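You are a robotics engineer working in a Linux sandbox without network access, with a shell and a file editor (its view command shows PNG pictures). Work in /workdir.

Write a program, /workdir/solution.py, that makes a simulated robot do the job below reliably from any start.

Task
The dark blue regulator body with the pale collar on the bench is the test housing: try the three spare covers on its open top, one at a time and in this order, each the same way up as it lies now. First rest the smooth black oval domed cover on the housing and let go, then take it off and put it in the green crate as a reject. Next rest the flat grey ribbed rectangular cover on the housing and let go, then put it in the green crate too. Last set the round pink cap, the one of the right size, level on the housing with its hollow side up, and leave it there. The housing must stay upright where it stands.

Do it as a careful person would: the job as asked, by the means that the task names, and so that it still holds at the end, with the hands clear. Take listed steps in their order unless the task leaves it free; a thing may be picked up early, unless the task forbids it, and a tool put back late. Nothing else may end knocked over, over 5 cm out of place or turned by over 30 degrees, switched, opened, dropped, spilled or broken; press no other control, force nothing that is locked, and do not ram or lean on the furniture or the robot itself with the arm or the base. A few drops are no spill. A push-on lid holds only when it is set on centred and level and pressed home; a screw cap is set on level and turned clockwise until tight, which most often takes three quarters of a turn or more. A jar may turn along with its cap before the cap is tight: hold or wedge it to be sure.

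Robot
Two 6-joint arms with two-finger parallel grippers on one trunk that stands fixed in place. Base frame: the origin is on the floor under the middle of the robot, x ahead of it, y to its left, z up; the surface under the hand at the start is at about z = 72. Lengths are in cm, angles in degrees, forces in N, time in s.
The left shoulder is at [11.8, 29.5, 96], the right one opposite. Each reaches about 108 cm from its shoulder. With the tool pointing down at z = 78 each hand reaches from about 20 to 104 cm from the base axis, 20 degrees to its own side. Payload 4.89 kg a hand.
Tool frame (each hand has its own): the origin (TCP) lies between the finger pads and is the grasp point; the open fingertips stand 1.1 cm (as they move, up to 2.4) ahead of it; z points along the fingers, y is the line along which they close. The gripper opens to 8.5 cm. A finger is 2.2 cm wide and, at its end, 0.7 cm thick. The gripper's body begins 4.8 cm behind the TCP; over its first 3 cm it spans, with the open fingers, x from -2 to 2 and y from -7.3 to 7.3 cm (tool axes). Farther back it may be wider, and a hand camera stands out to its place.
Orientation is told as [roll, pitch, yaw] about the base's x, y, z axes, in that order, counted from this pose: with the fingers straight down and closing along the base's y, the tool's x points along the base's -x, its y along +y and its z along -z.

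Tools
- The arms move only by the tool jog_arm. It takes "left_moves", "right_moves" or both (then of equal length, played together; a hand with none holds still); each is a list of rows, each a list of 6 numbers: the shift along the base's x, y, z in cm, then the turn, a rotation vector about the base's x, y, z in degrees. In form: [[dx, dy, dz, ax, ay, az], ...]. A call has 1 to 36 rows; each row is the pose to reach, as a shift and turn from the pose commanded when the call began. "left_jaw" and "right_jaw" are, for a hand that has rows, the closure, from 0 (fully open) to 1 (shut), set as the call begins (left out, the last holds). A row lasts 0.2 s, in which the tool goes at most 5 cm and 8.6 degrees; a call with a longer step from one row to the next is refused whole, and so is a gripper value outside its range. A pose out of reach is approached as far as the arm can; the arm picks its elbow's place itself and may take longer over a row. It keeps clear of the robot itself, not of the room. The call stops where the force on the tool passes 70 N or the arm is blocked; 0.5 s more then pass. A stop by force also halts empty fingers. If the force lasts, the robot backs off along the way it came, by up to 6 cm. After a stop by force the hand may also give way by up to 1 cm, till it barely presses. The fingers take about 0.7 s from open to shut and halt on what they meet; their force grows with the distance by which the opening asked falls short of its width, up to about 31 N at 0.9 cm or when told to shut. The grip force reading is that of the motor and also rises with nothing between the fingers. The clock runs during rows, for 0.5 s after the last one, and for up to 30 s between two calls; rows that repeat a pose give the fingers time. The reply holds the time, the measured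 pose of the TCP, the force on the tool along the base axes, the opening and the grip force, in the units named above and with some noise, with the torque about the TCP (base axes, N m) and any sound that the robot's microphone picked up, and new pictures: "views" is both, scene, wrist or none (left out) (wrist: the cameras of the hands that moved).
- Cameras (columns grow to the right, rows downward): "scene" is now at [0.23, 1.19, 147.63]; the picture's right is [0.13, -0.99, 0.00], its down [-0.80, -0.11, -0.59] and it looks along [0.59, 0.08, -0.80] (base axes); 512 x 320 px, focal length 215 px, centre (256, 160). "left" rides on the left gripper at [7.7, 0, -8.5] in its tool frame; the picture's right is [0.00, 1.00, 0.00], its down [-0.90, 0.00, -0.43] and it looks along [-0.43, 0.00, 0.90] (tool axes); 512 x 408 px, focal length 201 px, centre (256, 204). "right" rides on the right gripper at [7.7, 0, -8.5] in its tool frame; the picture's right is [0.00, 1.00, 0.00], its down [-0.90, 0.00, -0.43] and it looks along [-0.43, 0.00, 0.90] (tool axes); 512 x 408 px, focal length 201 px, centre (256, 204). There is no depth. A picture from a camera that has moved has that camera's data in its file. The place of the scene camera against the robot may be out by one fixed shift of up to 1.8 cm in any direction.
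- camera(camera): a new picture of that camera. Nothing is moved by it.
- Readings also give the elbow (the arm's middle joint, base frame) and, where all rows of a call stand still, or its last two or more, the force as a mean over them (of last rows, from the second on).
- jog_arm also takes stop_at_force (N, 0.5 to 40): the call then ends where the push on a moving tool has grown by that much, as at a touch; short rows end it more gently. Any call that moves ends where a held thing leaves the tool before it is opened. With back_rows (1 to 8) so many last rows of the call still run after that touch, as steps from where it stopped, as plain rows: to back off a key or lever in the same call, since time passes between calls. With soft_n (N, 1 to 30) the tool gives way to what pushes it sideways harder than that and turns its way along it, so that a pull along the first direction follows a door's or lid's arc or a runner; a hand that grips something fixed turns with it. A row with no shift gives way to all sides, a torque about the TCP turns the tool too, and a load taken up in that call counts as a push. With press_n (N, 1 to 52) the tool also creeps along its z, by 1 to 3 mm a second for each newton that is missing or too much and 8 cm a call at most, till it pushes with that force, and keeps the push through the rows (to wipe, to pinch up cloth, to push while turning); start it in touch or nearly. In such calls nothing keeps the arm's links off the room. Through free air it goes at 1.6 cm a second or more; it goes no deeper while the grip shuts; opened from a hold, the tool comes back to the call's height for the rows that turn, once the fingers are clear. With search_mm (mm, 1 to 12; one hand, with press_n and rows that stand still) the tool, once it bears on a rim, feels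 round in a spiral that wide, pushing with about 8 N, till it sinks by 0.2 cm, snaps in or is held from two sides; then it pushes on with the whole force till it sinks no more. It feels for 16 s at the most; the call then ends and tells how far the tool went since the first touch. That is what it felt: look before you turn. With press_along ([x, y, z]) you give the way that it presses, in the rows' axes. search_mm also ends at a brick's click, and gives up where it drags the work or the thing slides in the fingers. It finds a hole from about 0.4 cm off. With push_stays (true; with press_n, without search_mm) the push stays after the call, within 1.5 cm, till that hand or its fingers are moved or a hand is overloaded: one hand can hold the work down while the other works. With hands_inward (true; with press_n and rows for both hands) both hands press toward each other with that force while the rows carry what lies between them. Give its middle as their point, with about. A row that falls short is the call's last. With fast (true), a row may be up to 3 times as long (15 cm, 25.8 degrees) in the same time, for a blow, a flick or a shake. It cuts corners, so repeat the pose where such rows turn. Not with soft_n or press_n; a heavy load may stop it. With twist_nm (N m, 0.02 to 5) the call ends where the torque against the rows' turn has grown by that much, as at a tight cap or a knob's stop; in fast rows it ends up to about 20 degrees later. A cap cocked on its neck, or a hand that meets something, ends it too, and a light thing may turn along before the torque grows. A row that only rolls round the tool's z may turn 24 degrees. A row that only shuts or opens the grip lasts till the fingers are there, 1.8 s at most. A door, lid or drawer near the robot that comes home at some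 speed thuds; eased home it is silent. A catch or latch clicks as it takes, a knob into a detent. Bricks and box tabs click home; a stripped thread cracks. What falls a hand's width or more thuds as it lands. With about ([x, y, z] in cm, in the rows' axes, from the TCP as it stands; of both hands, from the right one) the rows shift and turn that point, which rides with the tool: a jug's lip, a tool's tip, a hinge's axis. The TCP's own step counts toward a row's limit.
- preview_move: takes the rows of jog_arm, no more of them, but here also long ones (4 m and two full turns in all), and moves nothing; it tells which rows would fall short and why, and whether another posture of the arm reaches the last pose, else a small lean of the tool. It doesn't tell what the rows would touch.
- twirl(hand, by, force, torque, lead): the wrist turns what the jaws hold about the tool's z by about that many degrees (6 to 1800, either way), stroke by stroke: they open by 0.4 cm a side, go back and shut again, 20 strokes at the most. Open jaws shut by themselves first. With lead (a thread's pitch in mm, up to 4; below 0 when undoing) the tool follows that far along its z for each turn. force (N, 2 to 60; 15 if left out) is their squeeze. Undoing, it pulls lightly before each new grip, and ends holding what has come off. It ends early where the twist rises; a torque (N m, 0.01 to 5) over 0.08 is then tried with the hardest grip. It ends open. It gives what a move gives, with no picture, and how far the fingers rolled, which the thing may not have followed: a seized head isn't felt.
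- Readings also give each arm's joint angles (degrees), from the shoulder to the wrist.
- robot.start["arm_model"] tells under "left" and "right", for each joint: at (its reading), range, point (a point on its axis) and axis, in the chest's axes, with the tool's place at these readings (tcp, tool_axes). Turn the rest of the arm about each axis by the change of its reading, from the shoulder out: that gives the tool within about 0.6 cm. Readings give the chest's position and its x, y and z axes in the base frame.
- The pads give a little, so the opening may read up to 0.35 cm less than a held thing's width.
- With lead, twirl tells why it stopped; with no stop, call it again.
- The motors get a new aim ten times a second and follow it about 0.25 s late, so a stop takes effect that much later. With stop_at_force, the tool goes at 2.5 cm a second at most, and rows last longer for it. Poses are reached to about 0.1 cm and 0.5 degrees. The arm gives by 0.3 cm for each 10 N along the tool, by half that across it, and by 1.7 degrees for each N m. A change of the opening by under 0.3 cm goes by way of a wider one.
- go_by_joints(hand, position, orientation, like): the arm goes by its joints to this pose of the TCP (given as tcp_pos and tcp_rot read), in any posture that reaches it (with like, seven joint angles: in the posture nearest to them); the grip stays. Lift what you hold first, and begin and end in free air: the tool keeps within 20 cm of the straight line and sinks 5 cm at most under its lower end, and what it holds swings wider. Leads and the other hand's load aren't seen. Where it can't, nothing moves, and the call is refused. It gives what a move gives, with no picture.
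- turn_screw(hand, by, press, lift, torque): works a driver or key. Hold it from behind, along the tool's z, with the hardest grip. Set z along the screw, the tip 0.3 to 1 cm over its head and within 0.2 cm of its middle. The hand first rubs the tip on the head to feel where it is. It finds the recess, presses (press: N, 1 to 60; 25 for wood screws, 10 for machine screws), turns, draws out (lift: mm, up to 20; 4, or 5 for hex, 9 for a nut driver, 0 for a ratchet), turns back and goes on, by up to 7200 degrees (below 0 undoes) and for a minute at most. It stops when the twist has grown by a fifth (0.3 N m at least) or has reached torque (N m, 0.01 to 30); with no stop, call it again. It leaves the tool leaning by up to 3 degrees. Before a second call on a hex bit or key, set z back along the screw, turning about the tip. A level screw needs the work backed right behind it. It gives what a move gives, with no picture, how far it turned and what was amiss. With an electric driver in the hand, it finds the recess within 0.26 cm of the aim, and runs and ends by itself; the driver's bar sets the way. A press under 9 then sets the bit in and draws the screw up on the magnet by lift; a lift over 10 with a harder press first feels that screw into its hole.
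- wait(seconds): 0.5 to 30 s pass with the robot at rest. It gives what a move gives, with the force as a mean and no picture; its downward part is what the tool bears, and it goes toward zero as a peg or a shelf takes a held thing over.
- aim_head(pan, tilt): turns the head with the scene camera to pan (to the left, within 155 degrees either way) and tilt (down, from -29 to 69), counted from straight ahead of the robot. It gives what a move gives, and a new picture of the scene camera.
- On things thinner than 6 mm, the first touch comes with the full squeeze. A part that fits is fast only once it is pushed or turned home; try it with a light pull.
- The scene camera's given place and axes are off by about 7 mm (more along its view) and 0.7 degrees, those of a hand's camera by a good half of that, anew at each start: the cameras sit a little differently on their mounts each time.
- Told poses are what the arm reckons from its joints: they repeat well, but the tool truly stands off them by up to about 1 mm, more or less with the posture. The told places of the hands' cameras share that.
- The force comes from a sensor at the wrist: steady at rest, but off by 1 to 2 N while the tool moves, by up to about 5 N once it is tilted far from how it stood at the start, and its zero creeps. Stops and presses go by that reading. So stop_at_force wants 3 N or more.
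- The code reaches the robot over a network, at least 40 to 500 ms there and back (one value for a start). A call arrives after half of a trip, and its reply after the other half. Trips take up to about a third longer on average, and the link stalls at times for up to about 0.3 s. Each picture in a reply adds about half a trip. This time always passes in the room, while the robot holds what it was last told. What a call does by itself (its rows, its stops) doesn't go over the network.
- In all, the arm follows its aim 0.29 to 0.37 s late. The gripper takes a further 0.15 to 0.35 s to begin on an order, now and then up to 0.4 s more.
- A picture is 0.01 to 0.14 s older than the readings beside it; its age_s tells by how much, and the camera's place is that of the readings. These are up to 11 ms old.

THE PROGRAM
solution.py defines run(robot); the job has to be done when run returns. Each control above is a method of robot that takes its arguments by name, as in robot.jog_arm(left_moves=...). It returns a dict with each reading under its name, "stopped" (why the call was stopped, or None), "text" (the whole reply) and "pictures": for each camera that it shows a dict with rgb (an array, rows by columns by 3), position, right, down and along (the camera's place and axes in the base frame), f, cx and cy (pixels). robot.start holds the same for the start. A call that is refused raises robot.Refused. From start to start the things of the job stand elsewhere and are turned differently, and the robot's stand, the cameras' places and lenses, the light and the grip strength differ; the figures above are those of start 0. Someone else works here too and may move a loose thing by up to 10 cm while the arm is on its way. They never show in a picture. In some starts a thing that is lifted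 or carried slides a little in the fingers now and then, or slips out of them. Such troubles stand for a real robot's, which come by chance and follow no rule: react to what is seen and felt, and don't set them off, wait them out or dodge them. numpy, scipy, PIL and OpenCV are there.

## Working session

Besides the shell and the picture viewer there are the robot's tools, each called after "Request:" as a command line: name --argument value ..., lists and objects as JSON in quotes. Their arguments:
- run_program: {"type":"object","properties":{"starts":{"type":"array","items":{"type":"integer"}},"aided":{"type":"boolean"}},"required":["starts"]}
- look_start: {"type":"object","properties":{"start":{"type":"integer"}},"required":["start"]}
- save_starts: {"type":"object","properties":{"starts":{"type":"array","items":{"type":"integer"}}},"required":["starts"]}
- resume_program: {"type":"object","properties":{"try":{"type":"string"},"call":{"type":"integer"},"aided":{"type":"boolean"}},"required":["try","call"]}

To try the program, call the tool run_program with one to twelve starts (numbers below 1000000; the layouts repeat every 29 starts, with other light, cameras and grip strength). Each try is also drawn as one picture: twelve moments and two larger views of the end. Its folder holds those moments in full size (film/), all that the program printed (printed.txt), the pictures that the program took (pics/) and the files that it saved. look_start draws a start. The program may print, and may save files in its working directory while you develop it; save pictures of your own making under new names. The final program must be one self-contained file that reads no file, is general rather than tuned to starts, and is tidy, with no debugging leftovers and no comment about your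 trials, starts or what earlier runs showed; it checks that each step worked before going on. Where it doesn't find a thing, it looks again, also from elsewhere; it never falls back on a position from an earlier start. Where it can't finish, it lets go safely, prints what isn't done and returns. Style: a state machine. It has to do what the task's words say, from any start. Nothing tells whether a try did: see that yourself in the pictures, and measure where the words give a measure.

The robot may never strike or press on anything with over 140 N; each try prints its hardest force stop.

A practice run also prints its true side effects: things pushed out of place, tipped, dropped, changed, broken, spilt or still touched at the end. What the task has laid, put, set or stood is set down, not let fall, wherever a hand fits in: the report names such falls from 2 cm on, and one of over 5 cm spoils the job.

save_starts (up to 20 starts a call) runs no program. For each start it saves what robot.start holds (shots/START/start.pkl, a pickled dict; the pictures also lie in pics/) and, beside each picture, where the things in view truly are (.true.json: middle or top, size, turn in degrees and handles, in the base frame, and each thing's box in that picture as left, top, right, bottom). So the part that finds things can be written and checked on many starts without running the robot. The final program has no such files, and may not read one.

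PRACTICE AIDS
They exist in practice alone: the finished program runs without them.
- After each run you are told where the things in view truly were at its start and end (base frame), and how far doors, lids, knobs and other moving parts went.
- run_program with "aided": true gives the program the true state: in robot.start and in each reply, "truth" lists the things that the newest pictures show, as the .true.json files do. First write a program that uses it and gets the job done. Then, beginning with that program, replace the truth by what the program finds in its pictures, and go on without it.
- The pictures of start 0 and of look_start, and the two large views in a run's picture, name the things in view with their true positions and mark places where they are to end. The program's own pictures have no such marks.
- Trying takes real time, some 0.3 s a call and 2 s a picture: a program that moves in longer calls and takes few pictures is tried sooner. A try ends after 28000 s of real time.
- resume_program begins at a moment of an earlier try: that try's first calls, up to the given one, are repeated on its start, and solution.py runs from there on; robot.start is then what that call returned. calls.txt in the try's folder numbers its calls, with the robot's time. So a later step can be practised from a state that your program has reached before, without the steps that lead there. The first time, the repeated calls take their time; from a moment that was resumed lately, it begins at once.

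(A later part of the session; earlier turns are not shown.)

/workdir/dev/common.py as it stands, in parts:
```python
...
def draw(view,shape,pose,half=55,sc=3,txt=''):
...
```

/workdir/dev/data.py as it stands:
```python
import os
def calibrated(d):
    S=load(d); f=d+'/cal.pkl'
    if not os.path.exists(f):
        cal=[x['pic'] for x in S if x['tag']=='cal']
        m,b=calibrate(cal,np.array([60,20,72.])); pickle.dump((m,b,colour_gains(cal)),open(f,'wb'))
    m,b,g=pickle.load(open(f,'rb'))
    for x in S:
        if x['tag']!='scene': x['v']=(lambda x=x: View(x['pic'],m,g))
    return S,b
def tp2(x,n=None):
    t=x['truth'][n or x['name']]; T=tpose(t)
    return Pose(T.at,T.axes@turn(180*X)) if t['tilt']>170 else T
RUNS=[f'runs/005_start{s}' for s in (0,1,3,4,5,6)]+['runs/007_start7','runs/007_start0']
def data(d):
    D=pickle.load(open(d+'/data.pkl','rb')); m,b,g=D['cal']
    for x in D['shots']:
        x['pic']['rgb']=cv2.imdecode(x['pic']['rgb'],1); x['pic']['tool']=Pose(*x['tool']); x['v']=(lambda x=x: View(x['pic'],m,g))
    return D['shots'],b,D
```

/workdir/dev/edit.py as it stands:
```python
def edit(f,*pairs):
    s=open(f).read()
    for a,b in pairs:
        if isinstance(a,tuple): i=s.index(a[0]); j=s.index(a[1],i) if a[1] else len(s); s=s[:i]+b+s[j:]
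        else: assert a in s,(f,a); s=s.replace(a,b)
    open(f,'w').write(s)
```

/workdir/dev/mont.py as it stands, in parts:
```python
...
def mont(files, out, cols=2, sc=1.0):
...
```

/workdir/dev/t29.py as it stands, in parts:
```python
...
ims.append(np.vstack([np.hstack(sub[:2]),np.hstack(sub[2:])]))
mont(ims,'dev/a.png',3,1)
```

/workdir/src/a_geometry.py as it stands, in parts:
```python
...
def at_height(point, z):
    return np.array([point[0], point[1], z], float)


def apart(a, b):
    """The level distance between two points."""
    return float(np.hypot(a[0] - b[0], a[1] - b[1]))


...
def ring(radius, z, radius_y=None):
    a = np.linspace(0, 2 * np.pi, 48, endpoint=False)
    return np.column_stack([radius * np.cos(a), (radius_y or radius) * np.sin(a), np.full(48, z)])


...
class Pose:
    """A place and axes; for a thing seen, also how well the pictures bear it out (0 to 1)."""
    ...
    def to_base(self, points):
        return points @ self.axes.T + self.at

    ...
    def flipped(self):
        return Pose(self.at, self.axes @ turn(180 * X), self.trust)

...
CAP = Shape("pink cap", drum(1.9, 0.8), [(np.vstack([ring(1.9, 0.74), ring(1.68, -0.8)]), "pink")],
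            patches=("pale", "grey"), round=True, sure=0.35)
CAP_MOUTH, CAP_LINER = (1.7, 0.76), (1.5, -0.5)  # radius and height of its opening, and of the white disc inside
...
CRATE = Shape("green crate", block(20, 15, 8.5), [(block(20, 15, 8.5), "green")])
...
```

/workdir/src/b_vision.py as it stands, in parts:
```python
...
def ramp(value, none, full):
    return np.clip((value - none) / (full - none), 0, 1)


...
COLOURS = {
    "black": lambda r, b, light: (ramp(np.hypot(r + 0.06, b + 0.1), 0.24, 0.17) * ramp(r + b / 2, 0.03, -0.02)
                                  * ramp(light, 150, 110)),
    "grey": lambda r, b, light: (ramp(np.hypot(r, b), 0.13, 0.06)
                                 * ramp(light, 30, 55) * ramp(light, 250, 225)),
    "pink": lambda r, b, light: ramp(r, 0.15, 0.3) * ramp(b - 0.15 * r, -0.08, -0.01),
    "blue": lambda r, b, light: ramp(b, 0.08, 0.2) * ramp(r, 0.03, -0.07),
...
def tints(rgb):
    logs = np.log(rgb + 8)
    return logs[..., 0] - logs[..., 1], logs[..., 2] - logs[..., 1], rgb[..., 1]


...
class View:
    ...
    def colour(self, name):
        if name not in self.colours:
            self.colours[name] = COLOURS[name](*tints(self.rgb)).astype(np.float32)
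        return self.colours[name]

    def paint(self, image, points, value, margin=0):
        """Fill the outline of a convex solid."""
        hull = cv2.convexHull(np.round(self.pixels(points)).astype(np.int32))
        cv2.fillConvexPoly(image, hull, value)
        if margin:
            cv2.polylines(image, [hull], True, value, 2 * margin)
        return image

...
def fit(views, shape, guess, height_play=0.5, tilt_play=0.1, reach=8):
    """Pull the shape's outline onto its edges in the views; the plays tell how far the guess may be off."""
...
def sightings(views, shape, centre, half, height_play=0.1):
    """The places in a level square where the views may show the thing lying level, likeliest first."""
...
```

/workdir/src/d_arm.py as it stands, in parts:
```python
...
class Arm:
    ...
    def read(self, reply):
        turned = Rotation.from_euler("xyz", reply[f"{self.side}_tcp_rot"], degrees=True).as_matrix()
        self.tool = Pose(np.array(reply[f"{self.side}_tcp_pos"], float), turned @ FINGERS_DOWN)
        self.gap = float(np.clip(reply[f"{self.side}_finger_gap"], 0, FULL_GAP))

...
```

```bash
cd /workdir && cat src/e_workplace.py src/f_job.py
```

```text
# ----------------------------------------------------------------------------------- workplace

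MIDDLE = np.array([62.0, 18.0, 72.0])  # of the bench's part within easy reach of the left hand
LOOKOUTS = [MIDDLE + (x, y, 0) for y in (0, 28, -28) for x in (-18, 18)]
ASIDE = {"left": Pose(np.array([52.0, 50.0, 114.0]), FINGERS_DOWN),
         "right": Pose(np.array([30.0, -35.0, 150.0]), FINGERS_DOWN)}
LIKELY, FAINT = 0.3, 0.08  # the trust to know a thing where it is expected, and to take a closer look


class Workplace:
    """What the robot knows of the bench, and its ways of looking at it and moving over it."""

    def __init__(self, robot):
        self.robot = robot
        self.hand, self.helper = Arm(robot, "left"), Arm(robot, "right")
        self.mount, self.gains, self.bench = np.zeros(6), np.ones(3), MIDDLE[2]
        self.relief = Relief()
        self.poses = {}

    def on_bench(self, shape, point):
        """The middle of the thing if it stood there, on the bench or on a thin mat."""
        return at_height(point, self.bench + 0.2 + shape.half[2])

    def in_crate(self, point):
        return bool((abs(self.poses[CRATE].to_own(point)) < CRATE.half).all())

    def obstacles(self, but=None):
        carried = [arm.load.shape for arm in (self.hand, self.helper) if arm.load]
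        return np.vstack([self.relief.points(self.poses.items())] + [
            pose.to_base(surface(shape)) for shape, pose in self.poses.items() if shape not in (but, *carried)])

    def route(self, arm, goal, gap=None):
        """Poses from over the hand to over the goal, in an arch that slopes gently off whatever is in the way."""
        obstacles, bulk, low = self.obstacles(), arm.bulk(gap), min(arm.tool.at[2], goal.at[2])
        path = [arm.tool] + arm.tool.way_to(goal, 3.0)
        heights = [pose.at[2] for pose in path]
        for pose in path:
            margin = 0.4 + min(apart(pose.at, arm.tool.at), apart(pose.at, goal.at), 8) / 3
            clear = bulk.raised_clear(obstacles, Pose(at_height(pose.at, low), pose.axes), margin).at
            heights = np.maximum(heights, [clear[2] - 0.4 * apart(clear, other.at) for other in path])
        return [Pose(at_height(pose.at, z), pose.axes) for pose, z in zip(path, arch(heights))]

    def travel(self, arm, goal, gap=None):
        """Go up, across and down to the goal."""
        path = self.route(arm, goal, gap)
        if path[0].at[2] > arm.tool.at[2] + 0.2:
            arm.move(path[0])
        arm.follow([pose for here, there in zip(path, path[1:]) for pose in here.way_to(there, 4.0)], gap)
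        if path[-1].at[2] > goal.at[2] + 0.05:
            arm.move(goal)

    def travel_over(self, tool, gap=None):
        """Take the left hand to the pose, or as low over it as there is room."""
        self.travel(self.hand, self.hand.bulk(gap).raised_clear(self.obstacles(), tool, margin=2.0), gap)

    def picture(self):
        return {**self.robot.camera(camera="left")["pictures"]["left"], "tool": self.hand.tool, "gap": self.hand.gap}

    def look(self):
        """A view from the hand. A held cover is measured anew in it, as it may have slid, and then left out."""
        view, load = View(self.picture(), self.mount, self.gains), self.hand.load
        if load:
            still, tipped = (fit([view], load.shape, self.hand.held, *plays, reach=6) for plays in ((0.03, 0.1), (0.3, 10)))
            seen = tipped if tipped.trust > still.trust + 0.08 else still
            if seen.trust > LIKELY:
                load.pose = seen.seen_from(self.hand.tool)
            view.hide(self.hand.held.to_base(load.shape.skin * 1.05))
        return view

    def look_from(self, tool, gap=None):
        self.travel_over(tool, gap)
        return self.look()

    def look_over(self, point, shifts=(0,), yaw=0.0, margin=2.0, gap=None):
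        """A view for each shift from about the point's height, with the camera as nearly over the point as room
        and reach allow; no views where they do not."""
        obstacles, bulk, axes = self.obstacles(), self.hand.bulk(FULL_GAP), tool_axes(yaw)
        vantages = [bulk.raised_clear(obstacles, Pose(point + axes @ (-past, side, 0), axes), margin)
                    for side in (0, -6, 6) for past in (5, 1, -3, 10, -8)]
        for vantage in sorted(vantages, key=lambda pose: round((pose.at[2] - point[2]) / 5)):
            poses = [bulk.raised_clear(obstacles, vantage.shifted(shift), margin=2.0) for shift in shifts]
            if (vantage.at[2] < self.bench + 45 and self.hand.reaches(*poses)
                    and self.hand.reaches(*self.route(self.hand, poses[0], gap)[1::2])):
                return [self.look_from(pose, gap) for pose in poses]
        return []

    def scan(self, point, rise):
        """Two views side by side from above the point; they also renew the relief there."""
        views = self.look_over(at_height(point, self.bench + rise), (-2.5 * Y, 2.5 * Y), margin=5.5,
                               gap=None if self.hand.load else FULL_GAP)
        if views:
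            self.relief.update(stereo_points(*views), self.bench, point, reach=24)
        return views

    def study(self, shape, guess):
        """The pose of a cover that may lie any way, from three close views."""
        views = self.look_over(at_height(guess.at, self.bench + 10), (-5 * Y, 5 * Y, -10 * X))
        grounds = [self.bench + 0.3, self.bench + 2.3]
        if apart(guess.at, self.poses[HOUSING].at) < 4:
            grounds.append(HOUSING.top(self.poses[HOUSING]))
        return fit_any_way(views, shape, guess, grounds)

    def find(self, shape, fallen=False):
        """Look for a thing where it last was, then around there, then all over the bench."""
        last = self.poses[shape].at if shape in self.poses else self.on_bench(shape, MIDDLE)
        around = [last + 14 * way for way in (-X, Y, -Y, X)]
        rise = 34.0 if shape is CRATE else 21.0
        for lookout in [last] + [self.on_bench(shape, point) for point in around + LOOKOUTS]:
            views = self.scan(lookout, rise)
            for pose in sightings(views, shape, lookout, 22, height_play=1.0 if fallen else 0.1)[:2]:
                if fallen and pose.trust > FAINT:
                    pose = self.study(shape, pose)
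                elif pose.trust > LIKELY and apart(pose.at, lookout) > 7:
                    pose = fit(self.scan(pose.at, rise), shape, pose, height_play=0.1)
                if pose.trust > shape.sure:
                    self.poses[shape] = pose
                    return pose
        raise Missing(f"the {shape.name} was not found")

    def still_there(self, shape, views, tolerance):
        """Whether the views show a thing about where it was; its pose is renewed if so."""
        known = self.poses[shape]
        seen = fit(views, shape, known, height_play=0.002, tilt_play=0.01)
        there = seen.trust > LIKELY and apart(seen.at, known.at) < tolerance
        if there:
            self.poses[shape] = seen
        return there

    def measure_housing(self):
        rough = self.find(HOUSING)
        seen = fit(self.look_over(at_height(rough.at, HOUSING.top(rough) + 6), (0, -7 * X)), HOUSING, rough)
        if seen.trust < LIKELY:
            raise Setback("the housing was not clearly seen")
        self.poses[HOUSING] = seen

    def pictures_from(self, *stations):
        """Pictures from poses in the free air over the middle of the bench: its shift, yaw and lean each."""
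        pictures = []
        for x, y, z, yaw, lean in stations:
            self.hand.move(Pose(MIDDLE + (x, y, z), tool_axes(yaw, lean)), FULL_GAP)
            pictures.append(self.picture())
        return pictures

    def survey(self):
        """Calibrate the hand's camera on the bench, take a first relief and sight the things."""
        scenes = [self.robot.aim_head(pan=pan, tilt=55)["pictures"]["scene"] for pan in (15, -15)]
        self.helper.move(ASIDE["right"])
        high = self.pictures_from((0, 12, 46, 0, -60), (0, 2, 46, 0, -60), (-2, 14, 44, 0, 0), (-2, 6, 44, 0, 0))
        low = self.pictures_from((-7, 2, 28, 0, 0), (-4, 0, 28, 40, -10), (-2, 8, 28, 80, 20), (2, 2, 28, 0, 25),
                                 (-2, -6, 28, -80, 20), (-2, 4, 28, -40, -10), (8, -3, 28, 0, 0), (8, 3, 28, 0, 0))
        calibration = calibrate(low, MIDDLE)
        if calibration is None:
            raise Setback("the bench showed too few marks")
        (self.mount, self.bench), self.gains = calibration, colour_gains(low)
        high, low = ([View(picture, self.mount, self.gains) for picture in pictures] for pictures in (high, low))
        scenes = [View(scene, gains=colour_gains(scenes)) for scene in scenes]
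        for left, right in (high[:2], high[2:]):
            self.relief.add_tall(stereo_points(right, left, nearest=20), self.bench)
        self.relief.update(stereo_points(*low[-2:]), self.bench, MIDDLE, reach=55)
        for shape in (CRATE, HOUSING, DOME, PLATE, CAP):
            seen = sightings(scenes if shape is CRATE else low, shape, self.on_bench(shape, MIDDLE), 42)
            if seen and seen[0].trust > FAINT:
                self.poses[shape] = seen[0]

    def lay_down(self, arm):
        """Set the arm's load on a roomy bare spot of the bench nearby."""
        shape, obstacles = arm.load.shape, self.obstacles()
        obstacles = obstacles[obstacles[:, 2] > self.bench + 1.8]
        spots = self.relief.bare_spots(self.bench, [thing for thing in self.poses.items() if thing[0] is not shape])
        for spot, room in sorted(spots, key=lambda entry: apart(entry[0], arm.tool.at) / 15 - min(entry[1], 9)):
            rest = arm.resting(at_height(spot, self.bench + 0.2), yaw=0)
            if room > shape.radius and arm.bulk().overlap(nearby(obstacles, spot), rest, 2.0) < 0 and arm.reaches(rest):
                self.travel(arm, rest.shifted(2.5 * UP))
                self.poses[shape] = arm.set_down(rest)
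                return
        raise Setback("no bare spot was seen on the bench")


# ------------------------------------------------------------------------------------- the job

class State(Enum):
    SURVEY = auto()     # calibrate, and find the crate and the housing
    LOCATE = auto()     # find the cover whose turn it is
    PICK = auto()       # take it from where it lies
    TURN_OVER = auto()  # pass a cover that has landed upside down to the other hand
    LAY_DOWN = auto()   # lay a badly held cover on the bench, to take it anew
    TRY_ON = auto()     # rest it on the housing and let go
    INSPECT = auto()    # see that it rests there
    REJECT = auto()     # set it down in the crate and see that it is there
    NEXT = auto()       # go on to the next cover, or take the hand away
    RECOVER = auto()    # get free after a setback
    GIVE_UP = auto()    # let go safely
    END = auto()


@dataclass
class Cover:
    shape: Shape
    reject: bool
    tried: bool = False
    fallen: bool = False
    setbacks: int = 0
    failed_grasps: list = field(default_factory=list)


class Job:
    """The state machine: the method named after a state does its step and returns the next state."""
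    PATIENCE = 8  # setbacks with one cover

    def __init__(self, robot):
        self.robot, self.place = robot, Workplace(robot)
        self.hand, self.helper = self.place.hand, self.place.helper
        self.covers = [Cover(DOME, reject=True), Cover(PLATE, reject=True), Cover(CAP, reject=False)]
        self.surveyed = False

    @property
    def cover(self):
        return self.covers[0]

    @property
    def seat(self):
        """The middle of the housing's open top."""
        housing = self.place.poses[HOUSING]
        return housing.at + HOUSING.half[2] * UP

    def run(self):
        state = State.SURVEY
        while state is not State.END:
            try:
                state = getattr(self, state.name.lower())()
            except (Setback, self.robot.Refused) as trouble:
                state = self.after_setback(state, trouble)
        for cover in self.covers:
            step = "put in the crate" if cover.tried else "tried on the housing" if cover.reject else "left on the housing"
            print(f"Not done: the {cover.shape.name} has not been {step}.")
        if not self.covers:
            print("Done: both rejects were tried and are in the crate, and the pink cap is on the housing.")

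    def after_setback(self, state, trouble):
        print(f"Setback in {state.name}: {trouble}")
        if state is State.GIVE_UP or not self.covers:
            return State.END
        cover = self.cover
        if isinstance(trouble, Dropped):
            cover.fallen, cover.failed_grasps = True, []
            self.place.poses[cover.shape] = Pose(self.place.on_bench(cover.shape, trouble.where), np.eye(3))
        cover.setbacks += getattr(trouble, "weight", 1)
        return State.RECOVER if cover.setbacks <= self.PATIENCE else State.GIVE_UP

    def with_cover_in_hand(self):
        if self.cover.tried:
            return State.REJECT
        load = self.hand.load
        tilt = Pose(MIDDLE, FINGERS_DOWN).carrying(load.pose).tilt
        if tilt < 30:
            return State.TRY_ON
        square = load.width < 2 * load.shape.half[0] + 0.1
        return State.TURN_OVER if tilt > 172 and square else State.LAY_DOWN

    def survey(self):
        self.place.survey()
        self.place.find(CRATE)
        self.place.measure_housing()
        self.surveyed = True
        return State.LOCATE

    def locate(self):
        cover = self.cover
        pose = self.place.find(cover.shape, cover.fallen)
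        if cover.tried and self.place.in_crate(pose.at) and len(cover.failed_grasps) >= 3:
            print(f"The {cover.shape.name} fell into the crate and cannot be taken up to be set down properly.")
            return State.NEXT
        return State.PICK

    def pick(self):
        place, hand, cover, shape = self.place, self.hand, self.cover, self.cover.shape
        known = place.poses[shape]
        seated = apart(known.at, self.seat) < 2 and shape.foot(known) > self.seat[2] - 1
        ground = place.bench if seated else shape.foot(known)
        obstacles = place.obstacles(but=shape)
        obstacles = obstacles[obstacles[:, 2] > max(place.bench + 1.3, ground + 0.9)]
        grasp = next((grasp for grasp in grasps(hand.model, shape, known, obstacles, ground, cover.failed_grasps)[:20]
                      if hand.reaches(grasp.tool(known))), None)
        if grasp is None:
            raise Setback(f"the {shape.name} is out of reach")

        views = place.look_over(at_height(known.at, shape.top(known) + 6), yaw=heading(grasp.axes[:, 1]) - 90,
                                gap=grasp.opening)
        pose = fit(views, shape, known)
        if pose.trust < LIKELY or apart(pose.at, known.at) > 1.0:
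            raise Setback(f"the {shape.name} was no longer where it had been seen")
        height = -(pose.to_base(shape.body) - pose.at) @ grasp.axes[:, 2]
        swing = fingertip(grasp.width) - fingertip(grasp.opening)
        hover = grasp.tool(pose).advanced(swing - grasp.depth - height.max() - 1.0)
        hover = hover.advanced(-max(hand.bulk().overlap(nearby(obstacles, pose.at), hover, 0.3) + 0.5, 0))
        place.travel(hand, hover)
        views.append(place.look())
        last = fit(views[1:], shape, pose)
        if last.trust < LIKELY or apart(last.at, pose.at) > 0.8:
            raise Setback(f"the {shape.name} was no longer where it had been seen")
        pose = place.poses[shape] = fit(views, shape, pose, reach=4)

        cover.failed_grasps.append(grasp.axes[:, 1])
        deepest = grasp.tool(pose).advanced(swing)
        hand.move(deepest.advanced(deepest.to_own(hand.tool.at)[2]))
        hand.feel(deepest)
        short = -deepest.to_own(hand.tool.at)[2]
        if short > grasp.depth + min(shape.half[2], 0.55):
            raise Setback(f"a finger met something above the edge of the {shape.name}")
        hand.move(deepest.advanced(-short - swing - 0.06))
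        hand.grip(shape, pose, grasp.width)
        cover.failed_grasps.clear()
        if not seated:
            place.relief.vacate(shape, pose)
        hand.move(hand.tool.shifted(2.5 * UP), step=1.0)
        return self.with_cover_in_hand()

    def turn_over(self):
        """The hands meet level and face to face, so the right one holds the cover from its other side."""
        place, hand, helper, shape = self.place, self.hand, self.helper, self.cover.shape
        place.look()
        between = np.array([48.0, 0.0, place.bench + 40])
        giving, taking = turn(-35 * UP) @ turn(-90 * X) @ FINGERS_DOWN, tool_axes(55, -90)
        offer = Pose(between - giving @ hand.load.pose.at, giving)
        place.travel(hand, Pose(offer.advanced(-6).at, tool_axes(-35)))
        hand.move(offer)
        width = min(np.ptp(hand.load.pose.to_base(shape.body)[:, 0]), FULL_GAP)
        take = Pose(between, taking).advanced(0.5 - fingertip(width))
        helper.move(Pose(take.advanced(-18).at + 5 * UP, tool_axes(55)), width + 1.8)
        helper.move(take.advanced(-4))
        if helper.feel(take):
            raise Setback("the right hand met something on its way to the cover")
        helper.grip(shape, hand.held, width)
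        hand.release()
        hand.draw_back(8)
        hand.move(ASIDE["left"])
        helper.move(Pose(between, FINGERS_DOWN))
        return State.LAY_DOWN

    def lay_down(self):
        self.cover.fallen = True
        arm = self.helper if self.helper.load else self.hand
        self.place.lay_down(arm)
        if arm is self.helper:
            self.place.travel(arm, ASIDE["right"])
        return State.LOCATE

    def bring_over_housing(self):
        """Carry the cover to just over the housing's top; gives the hand's yaw, the least that has room there."""
        hand = self.hand
        obstacles, bulk = nearby(self.place.obstacles(but=HOUSING), self.seat), hand.bulk(FULL_GAP)
        yaw = min((0, -30, 30, -60, 60, -90, 90),
                  key=lambda yaw: max(bulk.overlap(obstacles, hand.resting(self.seat, yaw), 1.0), -0.5))
        self.place.travel(hand, hand.resting(self.seat, yaw).shifted(2 * UP))
        return yaw

    def try_on(self):
        place, hand = self.place, self.hand
        yaw = self.bring_over_housing()
        if not place.still_there(HOUSING, [place.look()], tolerance=0.35):
            place.measure_housing()
            yaw = self.bring_over_housing()
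            place.look()
        rest = hand.resting(self.seat, yaw)
        hand.move(rest.shifted(1.4 * UP))
        place.poses[self.cover.shape] = hand.set_down(rest)
        return State.INSPECT

    def inspect(self):
        place, cover, shape = self.place, self.cover, self.cover.shape
        views = [place.look()] + place.look_over(self.seat + (2 * shape.half[2] + 6) * UP)
        left = place.poses[shape].levelled()
        pose = fit(views, shape, Pose(at_height(left.at, self.seat[2] + shape.half[2]), left.axes), tilt_play=1.0)
        cover.fallen = pose.trust < LIKELY or abs(pose.at[2] - shape.half[2] - self.seat[2]) > 0.8
        if cover.fallen:
            raise Setback(f"the {shape.name} was not seen to rest on the housing")
        place.poses[shape] = pose
        if cover.reject:
            cover.tried = True
            return State.PICK
        cover.fallen = fit(views, shape, pose.flipped()).trust > pose.trust
        for view in views:
            view.hide(pose.to_base(shape.skin))
        if not place.still_there(HOUSING, views, tolerance=1.0):
            raise Setback("the housing was not seen upright under the cap")
        if cover.fallen or pose.tilt > LEVEL or apart(pose.at, self.seat) > 0.4:
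            raise Setback("the cap does not lie level, centred and hollow side up")
        return State.NEXT

    def reject(self):
        """The cover goes low over the bench to the crate's near end, and in over the middle of that wall."""
        place, hand, shape = self.place, self.hand, self.cover.shape
        floor = place.bench + CRATE_FLOOR

        def along_crate(*distances):
            """Poses that stand the cover a little beyond the crate's long axis, those near the housing first."""
            crate = place.poses[CRATE]
            yaw = wrap(heading(crate.axes[:, 1]), 180)
            spots = sorted((crate.at + turn(yaw * UP) @ (3, distance, 0) for distance in distances),
                           key=lambda spot: apart(spot, self.seat))
            return [hand.resting(at_height(spot, floor), yaw, most_lean=0) for spot in spots]

        def free_slot():
            taken = [pose.at for other, pose in place.poses.items() if other not in (shape, CRATE)]
            return min(along_crate(-6, 6), key=lambda rest: any(apart(rest.at, at) < 9 for at in taken))

        rest, doorstep = free_slot(), along_crate(-33, 33)[0]
        if apart(hand.tool.at, rest.at) > apart(doorstep.at, rest.at):
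            place.travel_over(doorstep.shifted(3 * UP))
        if not place.still_there(CRATE, [place.look_from(rest.shifted(23 * UP))], tolerance=2.0):
            place.find(CRATE)
        rest = free_slot()
        place.travel(hand, rest.shifted(2.5 * UP))
        left = place.poses[shape] = hand.set_down(rest)
        seen = sightings([place.look_from(rest.shifted(18 * UP))], shape, at_height(left.at, floor + shape.half[2]), 6)
        self.cover.fallen = not (seen and seen[0].trust > LIKELY and place.in_crate(seen[0].at))
        if self.cover.fallen:
            raise Setback(f"the {shape.name} was not seen in the crate")
        place.poses[shape] = seen[0]
        return State.NEXT

    def next(self):
        self.covers.pop(0)
        if self.covers:
            return State.LOCATE
        self.place.travel(self.hand, Pose(MIDDLE + 35 * UP, FINGERS_DOWN))
        return State.END

    def recover(self):
        if self.hand.load and self.helper.load:
            self.helper.release()
        for arm in (self.helper, self.hand):
            if not arm.load and np.linalg.norm(arm.tool.at - ASIDE[arm.side].at) > 1:
                arm.release()
                arm.draw_back(6)
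                if arm is self.helper or self.helper.load:
                    self.place.travel(arm, ASIDE[arm.side])
        if not self.surveyed:
            return State.SURVEY
        if self.helper.load:
            return State.LAY_DOWN
        return self.with_cover_in_hand() if self.hand.load else State.LOCATE

    def give_up(self):
        for arm in (self.helper, self.hand):
            if arm.load:
                self.place.lay_down(arm)
            arm.release()
            self.place.travel(arm, ASIDE[arm.side])
        return State.END


def run(robot):
    Job(robot).run()
```

```bash
cd /workdir && cat dev/debug.py dev/common.py dev/t23.py dev/edit.py dev/brief.py; ls runs | tail -30; ls dev
```

```text
# ======== dev wrapper
import pickle as _pk, time as _tm, traceback as _tb
np.set_printoptions(precision=2,suppress=True,linewidth=200)
_N={'domed':DOME,'ribbed':PLATE,'bottle':CAP,'regulator body':HOUSING,'green crate':CRATE}
_T={}; _LOG=[]; _SHOTS=[]; _CUR={}
def _log(*a): _LOG.append(' '.join(map(str,a)))
class _Robot:
    def __init__(s,r): s._r=r; s.t=0; s._note(r.start)
    def _note(s,o):
        for t in o.get('truth') or []:
            for n,sh in _N.items():
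                if t['name'].startswith(n): _T[sh]=t
        s.t=o.get('time_s',s.t)
    def __getattr__(s,k):
        f=getattr(s._r,k)
        if k in('start','Refused'): return f
        def g(**kw):
            o=f(**kw); s._note(o); _CUR['text']=o.get('text') if isinstance(o,dict) else o; _CUR['calls']=_CUR.get('calls',0)+1
            if o.get('stopped'):
                sd='right' if 'right_moves' in kw else 'left'; _log('    stop',o['stopped'].split(': ',1)[-1][22:42],o[sd+'_tcp_pos'],o[sd+'_ft_force'],o[sd+'_finger_gap'])
            return o
        return g
def _cmp(sh,p):
    t=_T.get(sh); s=f"{sh.name[:7]} {p.at} tilt {p.tilt:.0f} trust {p.trust:.2f}"
    return s+(f" err {p.at-t['centre']} ttilt {t['tilt']}" if t else '')
def _wrap(name):
    f=getattr(Job,name)
    def g(self):
        _CUR['state']=name; sh=self.cover.shape; _CUR['shape']=sh
        _log(f"{name.upper()} {sh.name[:5]} t={self.robot.t:.0f} call={_CUR.get('calls',0)} shot={len(_SHOTS)}")
        try: r=f(self)
        except Exception as e: _log('    !!',e); raise
        P=self.place.poses
        for s in (list(P) if name=='survey' else [sh,HOUSING] if name=='try_on' else [sh] if name in('locate','pick','inspect','reject') else []): _log('   ',_cmp(s,P[s]))
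        return r
    setattr(Job,name,g)
for _s in State:
    if _s is not State.END: _wrap(_s.name.lower())
_pic=Workplace.picture
def _picture(self):
    p=_pic(self); q={k:v for k,v in p.items() if k!='tool'}
    _SHOTS.append(dict(tag=_CUR['state'],name=[n for n in _N if _N[n] is _CUR['shape']][0],pic=q,tool=(p['tool'].at,p['tool'].axes),truth={n:_T[s] for n,s in _N.items() if s in _T},poses={n:(self.poses[s].at,self.poses[s].axes) for n,s in _N.items() if s in self.poses},held=(self.hand.held.at,self.hand.held.axes) if self.hand.load else None)); return p
Workplace.picture=_picture
_lk=Workplace.look
def _look(self):
    old=self.hand.load.pose if self.hand.load else None
    v=_lk(self)
    if self.hand.load: _log('    held',_cmp(self.hand.load.shape,self.hand.held),'slid',self.hand.load.pose.at-old.at)
    return v
Workplace.look=_look
_st=Workplace.study
def _study(self,sh,g):
    p=_st(self,sh,g); _log('    study from',g.at,round(g.trust,2),'->',_cmp(sh,p)); return p
Workplace.study=_study
_gr=Arm.grip
def _grip(self,sh,p,w):
    try: _gr(self,sh,p,w)
    finally: _log(f'    grip w {w:.1f} gap {self.gap:.2f} yaw {wrap(heading(self.tool.axes[:,1])-90):.0f} lean {180-self.tool.tilt:.0f} rel',self.tool.to_own(p.at))
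Arm.grip=_grip
_fo=Arm.follow
def _follow(self,poses,gap=None,**k):
    try: _fo(self,poses,gap,**k)
    except Setback as e:
        if not isinstance(e,Dropped): _log('    !! follow',e,'goal',poses[-1].at,'at',self.tool.at,'n',len(poses),'maxz',max(p.at[2] for p in poses),'TEXT',[l for l in str(_CUR['text']).split('\n') if 'reach' in l or 'stop' in l])
        raise
Arm.follow=_follow
_STAGE=[]
def run(robot):
    job=Job(_Robot(robot)); t=_tm.process_time()
    for f in _STAGE: f(job)
    try: job.run()
    except Exception: _log(_tb.format_exc()); raise
    finally:
        _log('end t',job.robot.t,'cpu',round(_tm.process_time()-t)); open('log.txt','w').write('\n'.join(_LOG)+'\n'); p=job.place
        for x in _SHOTS: x['pic']['rgb']=cv2.imencode('.png',x['pic']['rgb'])[1]
        _pk.dump(dict(shots=_SHOTS,cal=(p.mount,p.bench,p.gains),relief=p.relief.grid[...,2].astype('f4')),open('data.pkl','wb'))
import pickle,glob,sys,time,warnings
exec(''.join(open(f).read() for f in sorted(glob.glob('/workdir/src/*.py'))))
sys.path.insert(0,'/workdir/dev')
from mont import mont
np.set_printoptions(precision=2,suppress=True,linewidth=200)
SH={'domed':DOME,'ribbed':PLATE,'bottle':CAP,'regulator body':HOUSING,'green crate':CRATE}
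def rot_of(rpy): return Rotation.from_euler('xyz',rpy,degrees=True).as_matrix()@FINGERS_DOWN
def load(d):
    S=pickle.load(open(d+'/shots.pkl','rb'))
    for x in S:
        if 'tcp' in x: x['pic']['tool']=Pose(np.array(x['tcp']),rot_of(x['rot'])); x['pic']['gap']=x['gap']
    return S
def tpose(t): return Pose(np.array(t['centre'],float),turn(t['yaw']*UP))
def draw(view,shape,pose,half=55,sc=3,txt=''):
    im=np.clip(view.rgb*(0.6+0.4*view.clear[...,None])+(1-view.clear[...,None])*np.array([40,0,0]),0,255).astype(np.uint8)[:,:,::-1]
    c=view.pixels(pose.at); 
    M=np.array([[sc,0,sc*(half-c[0])],[0,sc,sc*(half-c[1])]]); im=cv2.warpAffine(im,M,(int(2*half*sc),)*2,flags=cv2.INTER_CUBIC)
    for col,own,spots,outw in outlines(view,shape,pose):
        m,pl=edges(view,col,spots,outw,2)
        for s,mm,p in zip(spots,m,pl):
            cv2.circle(im,tuple(np.round(M@np.r_[s,1]).astype(int).tolist()),1,(0,255,0) if p>0.12 and abs(mm)<1.2 else (0,0,255),-1)
    cv2.putText(im,txt,(2,14),0,0.45,(255,255,0),1)
    return im
exec(open('/workdir/dev/data.py').read())
exec(open('dev/common.py').read())
# true against false trust for each shape, in the survey's views and in every scan pair
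for n in sys.argv[2:]:
    sh=SH[n]; TT=[];FF=[]; CL={}
    for r in sorted(glob.glob(sys.argv[1])):
        S,b,D=data(r)
        k=[i for i,x in enumerate(S) if x['tag']=='survey' and abs(x['tool'][0][2]-100)<0.6][:8]
        sets=[k]+[[i,i+1] for i in range(k[-1]+1,len(S)-1) if np.linalg.norm(S[i+1]['tool'][0]-S[i]['tool'][0]-5*Y)<0.4]
        for s in sets:
            x=S[s[-1]]
            if n not in x['truth']: continue
            V=[S[i]['v']() for i in s]; T=tp2(x,n); c=at_height(MIDDLE if len(s)>2 else x['tool'][0]-5*X,b+0.2+sh.half[2])
            for p in sightings(V,sh,c,42 if len(s)>2 else 22)[:3]:
                if apart(p.at,T.at)<2:
                    if len(s)>2 or apart(p.at,c)<9: TT.append((round(p.trust,2),r[5:],s[0]))
                else: FF.append((round(p.trust,2),(p.at[:2]-S[-1]['truth']['regulator body']['centre'][:2]).round().tolist(),r[5:],s[0]))
        for i,x in enumerate(S):
            if (x['name']==n or n[0]=='r' and n[1]=='e') and x['tag'] in('pick','inspect','try_on','reject') and n in x['truth'] and x['truth'][n]['tilt']<2:
                v=x['v'](); T=tp2(x,n)
                if sh is HOUSING:
                    if x['tag']!='try_on': continue
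                    v.hide(Pose(*x['held']).to_base(SH[x['name']].skin*1.05))
                CL.setdefault(x['tag'],[]).append(round(fit([v],sh,T,0.1).trust,2))
    print(n,'true',sorted(TT)[:4],np.median([t[0] for t in TT])); print('   false',sorted(FF)[::-1][:5]); print('   close',{k:sorted(v)[:3] for k,v in CL.items()})
def edit(f,*pairs):
    s=open(f).read()
    for a,b in pairs:
        if isinstance(a,tuple): i=s.index(a[0]); j=s.index(a[1],i) if a[1] else len(s); s=s[:i]+b+s[j:]
        else: assert a in s,(f,a); s=s.replace(a,b)
    open(f,'w').write(s)
import sys,re
for d in sys.argv[1:]:
    print('==',d); L=open(d+'/log.txt').read().split('\n'); head=''; n=0; prev=''
    for l in L:
        if l[:1].isupper() and 't=' in l: head=re.sub(r' +t=\S+| call=\S+','',l); continue
        if 'it slipped out' in l and 'staged' in prev: continue
        prev=l
        m=re.search(r'err \[\s*(\S+)\s+(\S+)',l); t=re.search(r'trust (\S+)',l); tt=re.search(r'ttilt (\d+)',l); ti=re.search(r' tilt (\d+)',l)
        odd='!!' in l or l.startswith('end') or 'File' in l or 'Error' in l or (m and max(abs(float(m[1])),abs(float(m[2])))>0.35) or (t and float(t[1])<0.5) or (tt and (abs(int(tt[1])-int(ti[1]))>7 or 'study' in l and int(tt[1])>12)) or ('stop' in l and 'changed' not in l) or ('grip' in l and re.search(r'lean (2\d|[3-9]\d)',l))
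        n+=bool(odd)
        if odd and (n<14 or l.startswith('end')): print(head,'|',re.sub(' +',' ',l)); head=' '
012_start100
012_start101
012_start102
012_start103
012_start104
012_start105
013_start103
013_start104
014_start100
015_start103
015_start104
015_start11
015_start14
015_start19
015_start25
015_start27
015_start7
016_start10
016_start12
016_start3
016_start6
017_start103
018_start17
018_start20
018_start21
019_start17
019_start22
019_start23
019_start24
019_start26
a.png
aided1.py
aided2.py
b.png
brief.py
cal.py
common.py
data.py
debug.py
edit.py
false_domes.pkl
geo.py
lib.py
mont.py
rel.py
stage_flip.py
stage_slips.py
sum1.py
t1.py
t10.py
t11.py
t12.py
t13.py
t14.py
t15.py
t16.py
t17.py
t18.py
t19.py
t2.py
t20.py
t21.py
t22.py
t23.py
t24.py
t25.py
t26.py
t27.py
t28.py
t29.py
t3.py
t4.py
t5.py
t6.py
t7.py
t8.py
t9.py
```

```bash
cd /workdir && cat dev/data.py dev/mont.py dev/t29.py dev/stage_slips.py; cat > dev/t30.py <<'E'
exec(open('dev/common.py').read())
# tints of the cap's pink parts and of its surroundings
IN=[];OUT=[];per=[]
for r in sorted(glob.glob('runs/01[3-9]_*')):
    try: S,b,D=data(r)
    except Exception as e: continue
    a=[]
    for x in S:
        if x['name']!='bottle' or x['tag'] not in('locate','pick','inspect') or 'bottle' not in x['truth']: continue
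        t=x['truth']['bottle']
        if 3<t['tilt']<177: continue
        v=x['v'](); T=tp2(x,'bottle')
        if t['tilt']>90: T=T.flipped() if T.tilt<90 else T
        z=np.zeros_like(v.clear)
        ins=v.paint(z.copy(),T.to_base(CAP.skin),1); 
        if (ins*v.clear).sum()<200: continue
        out=(cv2.dilate(ins,np.ones((21,21)))-cv2.dilate(ins,np.ones((7,7))))*v.clear>0
        ins=cv2.erode(ins,np.ones((3,3)))
        if T.tilt<90: ins=ins*(1-cv2.dilate(v.paint(z.copy(),T.to_base(ring(*CAP_LINER)),1),np.ones((5,5))))
        ins=ins*v.clear>0
        tt=np.stack(tints(v.rgb),-1); IN.append(tt[ins]); OUT.append(tt[out]); a.append(v.colour('pink')[ins].mean())
    if a: per.append((r[5:],round(float(np.mean(a)),2),round(float(np.min(a)),2)))
print(per)
IN=np.vstack(IN);OUT=np.vstack(OUT)
def H(P): 
    h=np.histogram2d(P[:,1],P[:,0],bins=(160,160),range=((-0.8,0.8),(-0.4,1.2)))[0]; return (np.log1p(h)/np.log1p(h.max())*255)[::-1]
r,b=np.meshgrid(np.linspace(-0.4,1.2,160),np.linspace(0.8,-0.8,160))
im=np.dstack([COLOURS['pink'](r,b,100)*120,H(OUT),H(IN)]).astype(np.uint8); im=cv2.resize(im,None,fx=5,fy=5,interpolation=0)
for k in range(0,800,100): cv2.line(im,(k,0),(k,800),(60,60,60)); cv2.line(im,(0,k),(800,k),(60,60,60)); cv2.putText(im,f'{-0.4+k/500:.1f}',(k,790),0,0.5,(255,255,255)); cv2.putText(im,f'{0.8-k/500:.1f}',(0,k),0,0.5,(255,255,255))
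cv2.imwrite('dev/a.png',im)
E
python3 dev/t30.py
```

```text
import os
def calibrated(d):
    S=load(d); f=d+'/cal.pkl'
    if not os.path.exists(f):
        cal=[x['pic'] for x in S if x['tag']=='cal']
        m,b=calibrate(cal,np.array([60,20,72.])); pickle.dump((m,b,colour_gains(cal)),open(f,'wb'))
    m,b,g=pickle.load(open(f,'rb'))
    for x in S:
        if x['tag']!='scene': x['v']=(lambda x=x: View(x['pic'],m,g))
    return S,b
def tp2(x,n=None):
    t=x['truth'][n or x['name']]; T=tpose(t)
    return Pose(T.at,T.axes@turn(180*X)) if t['tilt']>170 else T
RUNS=[f'runs/005_start{s}' for s in (0,1,3,4,5,6)]+['runs/007_start7','runs/007_start0']
def data(d):
    D=pickle.load(open(d+'/data.pkl','rb')); m,b,g=D['cal']
    for x in D['shots']:
        x['pic']['rgb']=cv2.imdecode(x['pic']['rgb'],1); x['pic']['tool']=Pose(*x['tool']); x['v']=(lambda x=x: View(x['pic'],m,g))
    return D['shots'],b,D
import sys, cv2, numpy as np
def mont(files, out, cols=2, sc=1.0):
    ims=[cv2.imread(f) if isinstance(f,str) else f for f in files]
    ims=[cv2.resize(i,None,fx=sc,fy=sc,interpolation=cv2.INTER_CUBIC) for i in ims]
    h=max(i.shape[0] for i in ims); w=max(i.shape[1] for i in ims)
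    rows=(len(ims)+cols-1)//cols
    M=np.zeros((rows*h,cols*w,3),np.uint8)
    for k,i in enumerate(ims):
        M[(k//cols)*h:(k//cols)*h+i.shape[0],(k%cols)*w:(k%cols)*w+i.shape[1]]=i
    cv2.imwrite(out,M)
if __name__=='__main__':
    mont(sys.argv[4:],sys.argv[1],int(sys.argv[2]),float(sys.argv[3]))
exec(open('dev/common.py').read())
for r in sorted(glob.glob('runs/01[5689]_*')):
    l=[l for l in open(r+'/log.txt') if 'green c' in l][0]; print(l[l.index('trust')+6:l.index('ttilt')].replace('  ',' '),end='; ')
S,b,D=data('runs/019_start17'); ims=[]; print(D['cal'])
for i in (12,13):
    v=S[i]['v'](); ims.append(cv2.resize(draw(v,CRATE,Pose(*S[16]['poses']['green crate']),half=260,sc=1),(400,400),interpolation=cv2.INTER_AREA))
sub=[]
for i,h in ((4,25),(75,50),(89,50),(95,50)):
    v=S[i]['v'](); T=tp2(S[i],'bottle'); p=fit([v],CAP,T); sub.append(draw(v,CAP,p,half=h,sc=100//h,txt='%d %.2f f%.2f'%(i,p.trust,filled([v],CAP,p))))
ims.append(np.vstack([np.hstack(sub[:2]),np.hstack(sub[2:])]))
mont(ims,'dev/a.png',3,1)

# staged slips: let go at random points of the carries
def _stage_slips(job):
    rng=np.random.default_rng(int(job.robot.start['pictures']['scene']['rgb'].sum())%100000+_SEED)
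    todo=set(_WHICH); fo=Arm.follow
    plan={k:rng.uniform(*_WHICH[k]) for k in _WHICH}; gone={k:0 for k in _WHICH}
    def follow(self,poses,gap=None,**k):
        key=(_CUR['state'],_CUR['shape'].name[:4])
        if self.load and key in todo:
            last=self.tool
            for i,p in enumerate(poses):
                gone[key]+=apart(p.at,last.at); last=p
                if gone[key]>plan[key]:
                    todo.discard(key); fo(self,poses[:i+1]); _log('    !! staged slip',key,self.tool.at)
                    self.load=None; self.jog([self.tool],self.gap+0.6); self.jog([self.tool],0.0); raise Dropped(self.tool.at)
        fo(self,poses,gap,**k)
    Arm.follow=follow
_STAGE.append(_stage_slips)
[('015_start103', 0.94, 0.91), ('015_start104', 0.98, 0.97), ('015_start11', 0.99, 0.97), ('015_start14', 0.95, 0.85), ('015_start19', 0.92, 0.89), ('015_start25', 0.98, 0.93), ('015_start27', 0.99, 0.98), ('015_start7', 0.97, 0.9), ('016_start10', 0.9, 0.35), ('016_start12', 0.93, 0.76), ('016_start3', 0.91, 0.34), ('018_start20', 0.97, 0.89), ('019_start17', 0.79, 0.37), ('019_start22', 0.94, 0.81), ('019_start24', 0.88, 0.41), ('019_start26', 0.96, 0.85)]
```

View /workdir/dev/a.png

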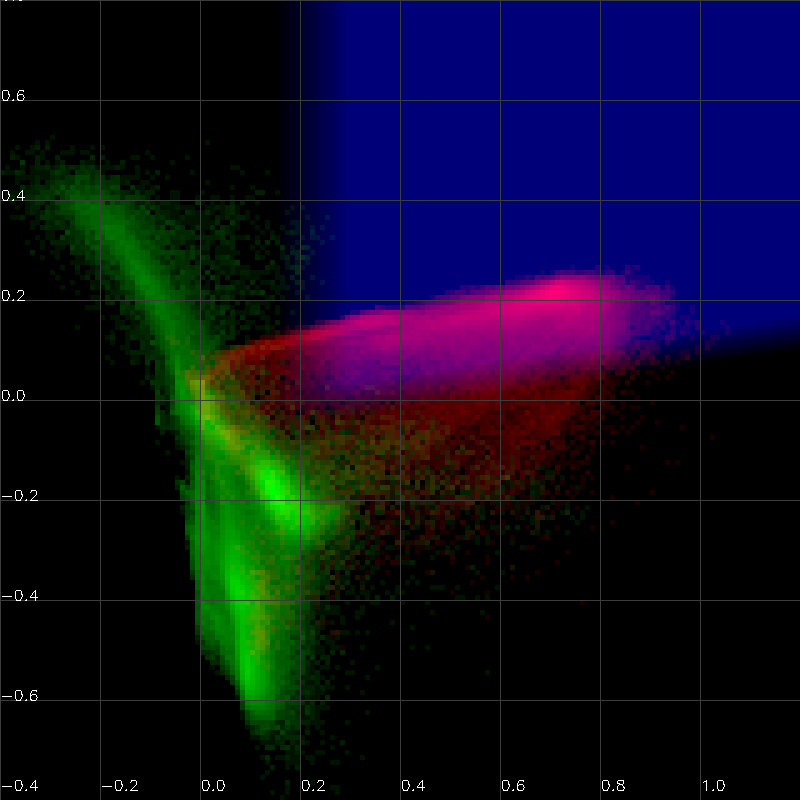

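```bash
cd /workdir && (python3 dev/t23.py 'runs/01[5689]_*' bottle > /tmp/old.txt 2>&1 &) ; sleep 3; python3 - <<'E'
import sys; sys.path.insert(0,'dev')
from edit import edit
edit('src/b_vision.py',('''    "pink": lambda r, b, light: ramp(r, 0.15, 0.3) * ramp(b - 0.15 * r, -0.08, -0.01),''','''    "pink": lambda r, b, light: ramp(r + b, 0.13, 0.27) * ramp(r, 0.04, 0.12) * ramp(b - 0.15 * r, -0.2, -0.1),'''))
E
python3 dev/t23.py 'runs/01[5689]_*' bottle; sleep 5; cat /tmp/old.txt; python3 dev/t30.py; nproc
```

```text
bottle true [(0.14, '018_start20', 61), (0.17, '019_start17', 72), (0.2, '016_start12', 101), (0.2, '016_start12', 129)] 0.81
   false [(0.18, [9.0, -37.0], '015_start104', 4), (0.14, [8.0, -36.0], '018_start17', 4), (0.14, [8.0, -36.0], '015_start7', 4), (0.14, [7.0, -4.0], '015_start7', 14), (0.13, [20.0, -36.0], '015_start14', 4)]
   close {'pick': [0.61, 0.68, 0.69], 'try_on': [0.73, 0.74, 0.75], 'inspect': [0.72, 0.74, 0.75]}
bottle true [(0.1, '018_start20', 61), (0.15, '016_start12', 101), (0.15, '019_start17', 72), (0.16, '016_start12', 108)] 0.76
   false [(0.11, [-36.0, 24.0], '015_start27', 31), (0.1, [-37.0, 23.0], '015_start11', 29), (0.09, [-10.0, 10.0], '019_start26', 65), (0.09, [-36.0, 24.0], '015_start11', 4), (0.08, [-35.0, 24.0], '015_start27', 4)]
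   close {'pick': [0.52, 0.57, 0.6], 'try_on': [0.61, 0.67, 0.68], 'inspect': [0.69, 0.72, 0.72]}
[('015_start103', 0.98, 0.94), ('015_start104', 1.0, 0.99), ('015_start11', 1.0, 0.99), ('015_start14', 0.98, 0.93), ('015_start19', 0.98, 0.94), ('015_start25', 0.99, 0.97), ('015_start27', 1.0, 0.99), ('015_start7', 0.98, 0.94), ('016_start10', 0.96, 0.87), ('016_start12', 0.97, 0.83), ('016_start3', 0.97, 0.82), ('018_start20', 0.98, 0.9), ('019_start17', 0.93, 0.71), ('019_start22', 0.97, 0.88), ('019_start24', 0.98, 0.9), ('019_start26', 0.99, 0.95)]
2
```

```bash
cd /workdir && cat > dev/t31.py <<'E'
exec(open('dev/common.py').read())
ims=[]
for r in sorted(glob.glob('runs/01[5689]_*')):
    S,b,D=data(r)
    k=[i for i,x in enumerate(S) if x['tag']=='survey'][12:14]
    V=[S[i]['v']() for i in k]; T=tp2(S[k[1]],'green crate'); last=S[k[0]]['poses']['green crate'][0]
    p=sightings(V,CRATE,last,22)[0]; q=fit(V,CRATE,p,0.1); t=fit(V,CRATE,Pose(at_height(T.at,last[2]),T.axes),0.1)
    print(r[5:],*[f'{(x.at-T.at)[:2]} {x.trust:.2f} |' for x in (p,q,t)],round(apart(last,T.at),1))
    if r.endswith('019_start17'):
        for v in V: ims.append(draw(v,CRATE,t,half=260,sc=1)); 
        for v in V: ims.append(cv2.cvtColor((v.colour('green')*255).astype(np.uint8),8))
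mont(ims,'dev/a.png',2,1)
E
python3 dev/t31.py
```

```text
015_start103 [ 0.   -0.14] 0.82 | [ 0.04 -0.14] 0.82 | [ 0.01 -0.14] 0.82 | 2.2
015_start104 [-0.08  0.1 ] 0.80 | [-0.07  0.1 ] 0.80 | [-0.08  0.1 ] 0.80 | 1.3
015_start11 [-0.03  0.02] 0.82 | [-0.02  0.02] 0.82 | [-0.04  0.02] 0.83 | 1.5
015_start14 [0.05 0.08] 0.80 | [0.07 0.08] 0.81 | [0.06 0.08] 0.80 | 1.2
015_start19 [-0.09  0.01] 0.82 | [-0.07  0.01] 0.82 | [-0.09  0.01] 0.82 | 0.3
015_start25 [ 0.14 -0.04] 0.79 | [ 0.19 -0.04] 0.81 | [ 0.14 -0.04] 0.79 | 1.3
015_start27 [-0.11  0.03] 0.81 | [-0.09  0.03] 0.82 | [-0.12  0.03] 0.82 | 1.8
015_start7 [-0.03 -0.12] 0.83 | [-0.   -0.12] 0.84 | [-0.03 -0.12] 0.81 | 2.7
016_start10 [-0.01  0.01] 0.81 | [0.01 0.02] 0.82 | [-0.01  0.01] 0.81 | 1.4
016_start12 [-0.02  0.01] 0.81 | [-0.    0.01] 0.80 | [-0.03  0.01] 0.81 | 1.3
016_start3 [-0.09  0.1 ] 0.83 | [-0.07  0.11] 0.83 | [-0.09  0.11] 0.83 | 0.6
016_start6 [0.1  0.08] 0.84 | [0.14 0.09] 0.83 | [0.11 0.09] 0.83 | 0.6
018_start17 [0.02 0.01] 0.59 | [-0.14  0.43] 0.66 | [-0.09  0.58] 0.54 | 6.2
018_start20 [-0.    0.04] 0.84 | [0.01 0.04] 0.83 | [-0.    0.05] 0.83 | 1.1
018_start21 [-0.03 -0.12] 0.80 | [-0.01 -0.13] 0.80 | [-0.03 -0.12] 0.79 | 1.4
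019_start17 [0.   1.05] 0.57 | [-0.04  0.9 ] 0.47 | [0.   1.06] 0.56 | 6.4
019_start22 [0.01 0.06] 0.81 | [0.01 0.06] 0.80 | [0.   0.06] 0.80 | 2.6
019_start23 [-0.12 -0.08] 0.82 | [-0.11 -0.08] 0.83 | [-0.12 -0.08] 0.82 | 1.4
019_start24 [-0.08  0.01] 0.80 | [-0.05  0.01] 0.79 | [-0.08  0.01] 0.80 | 1.9
019_start26 [-0.12 -0.04] 0.80 | [-0.11 -0.03] 0.81 | [-0.12 -0.03] 0.80 | 0.9
```

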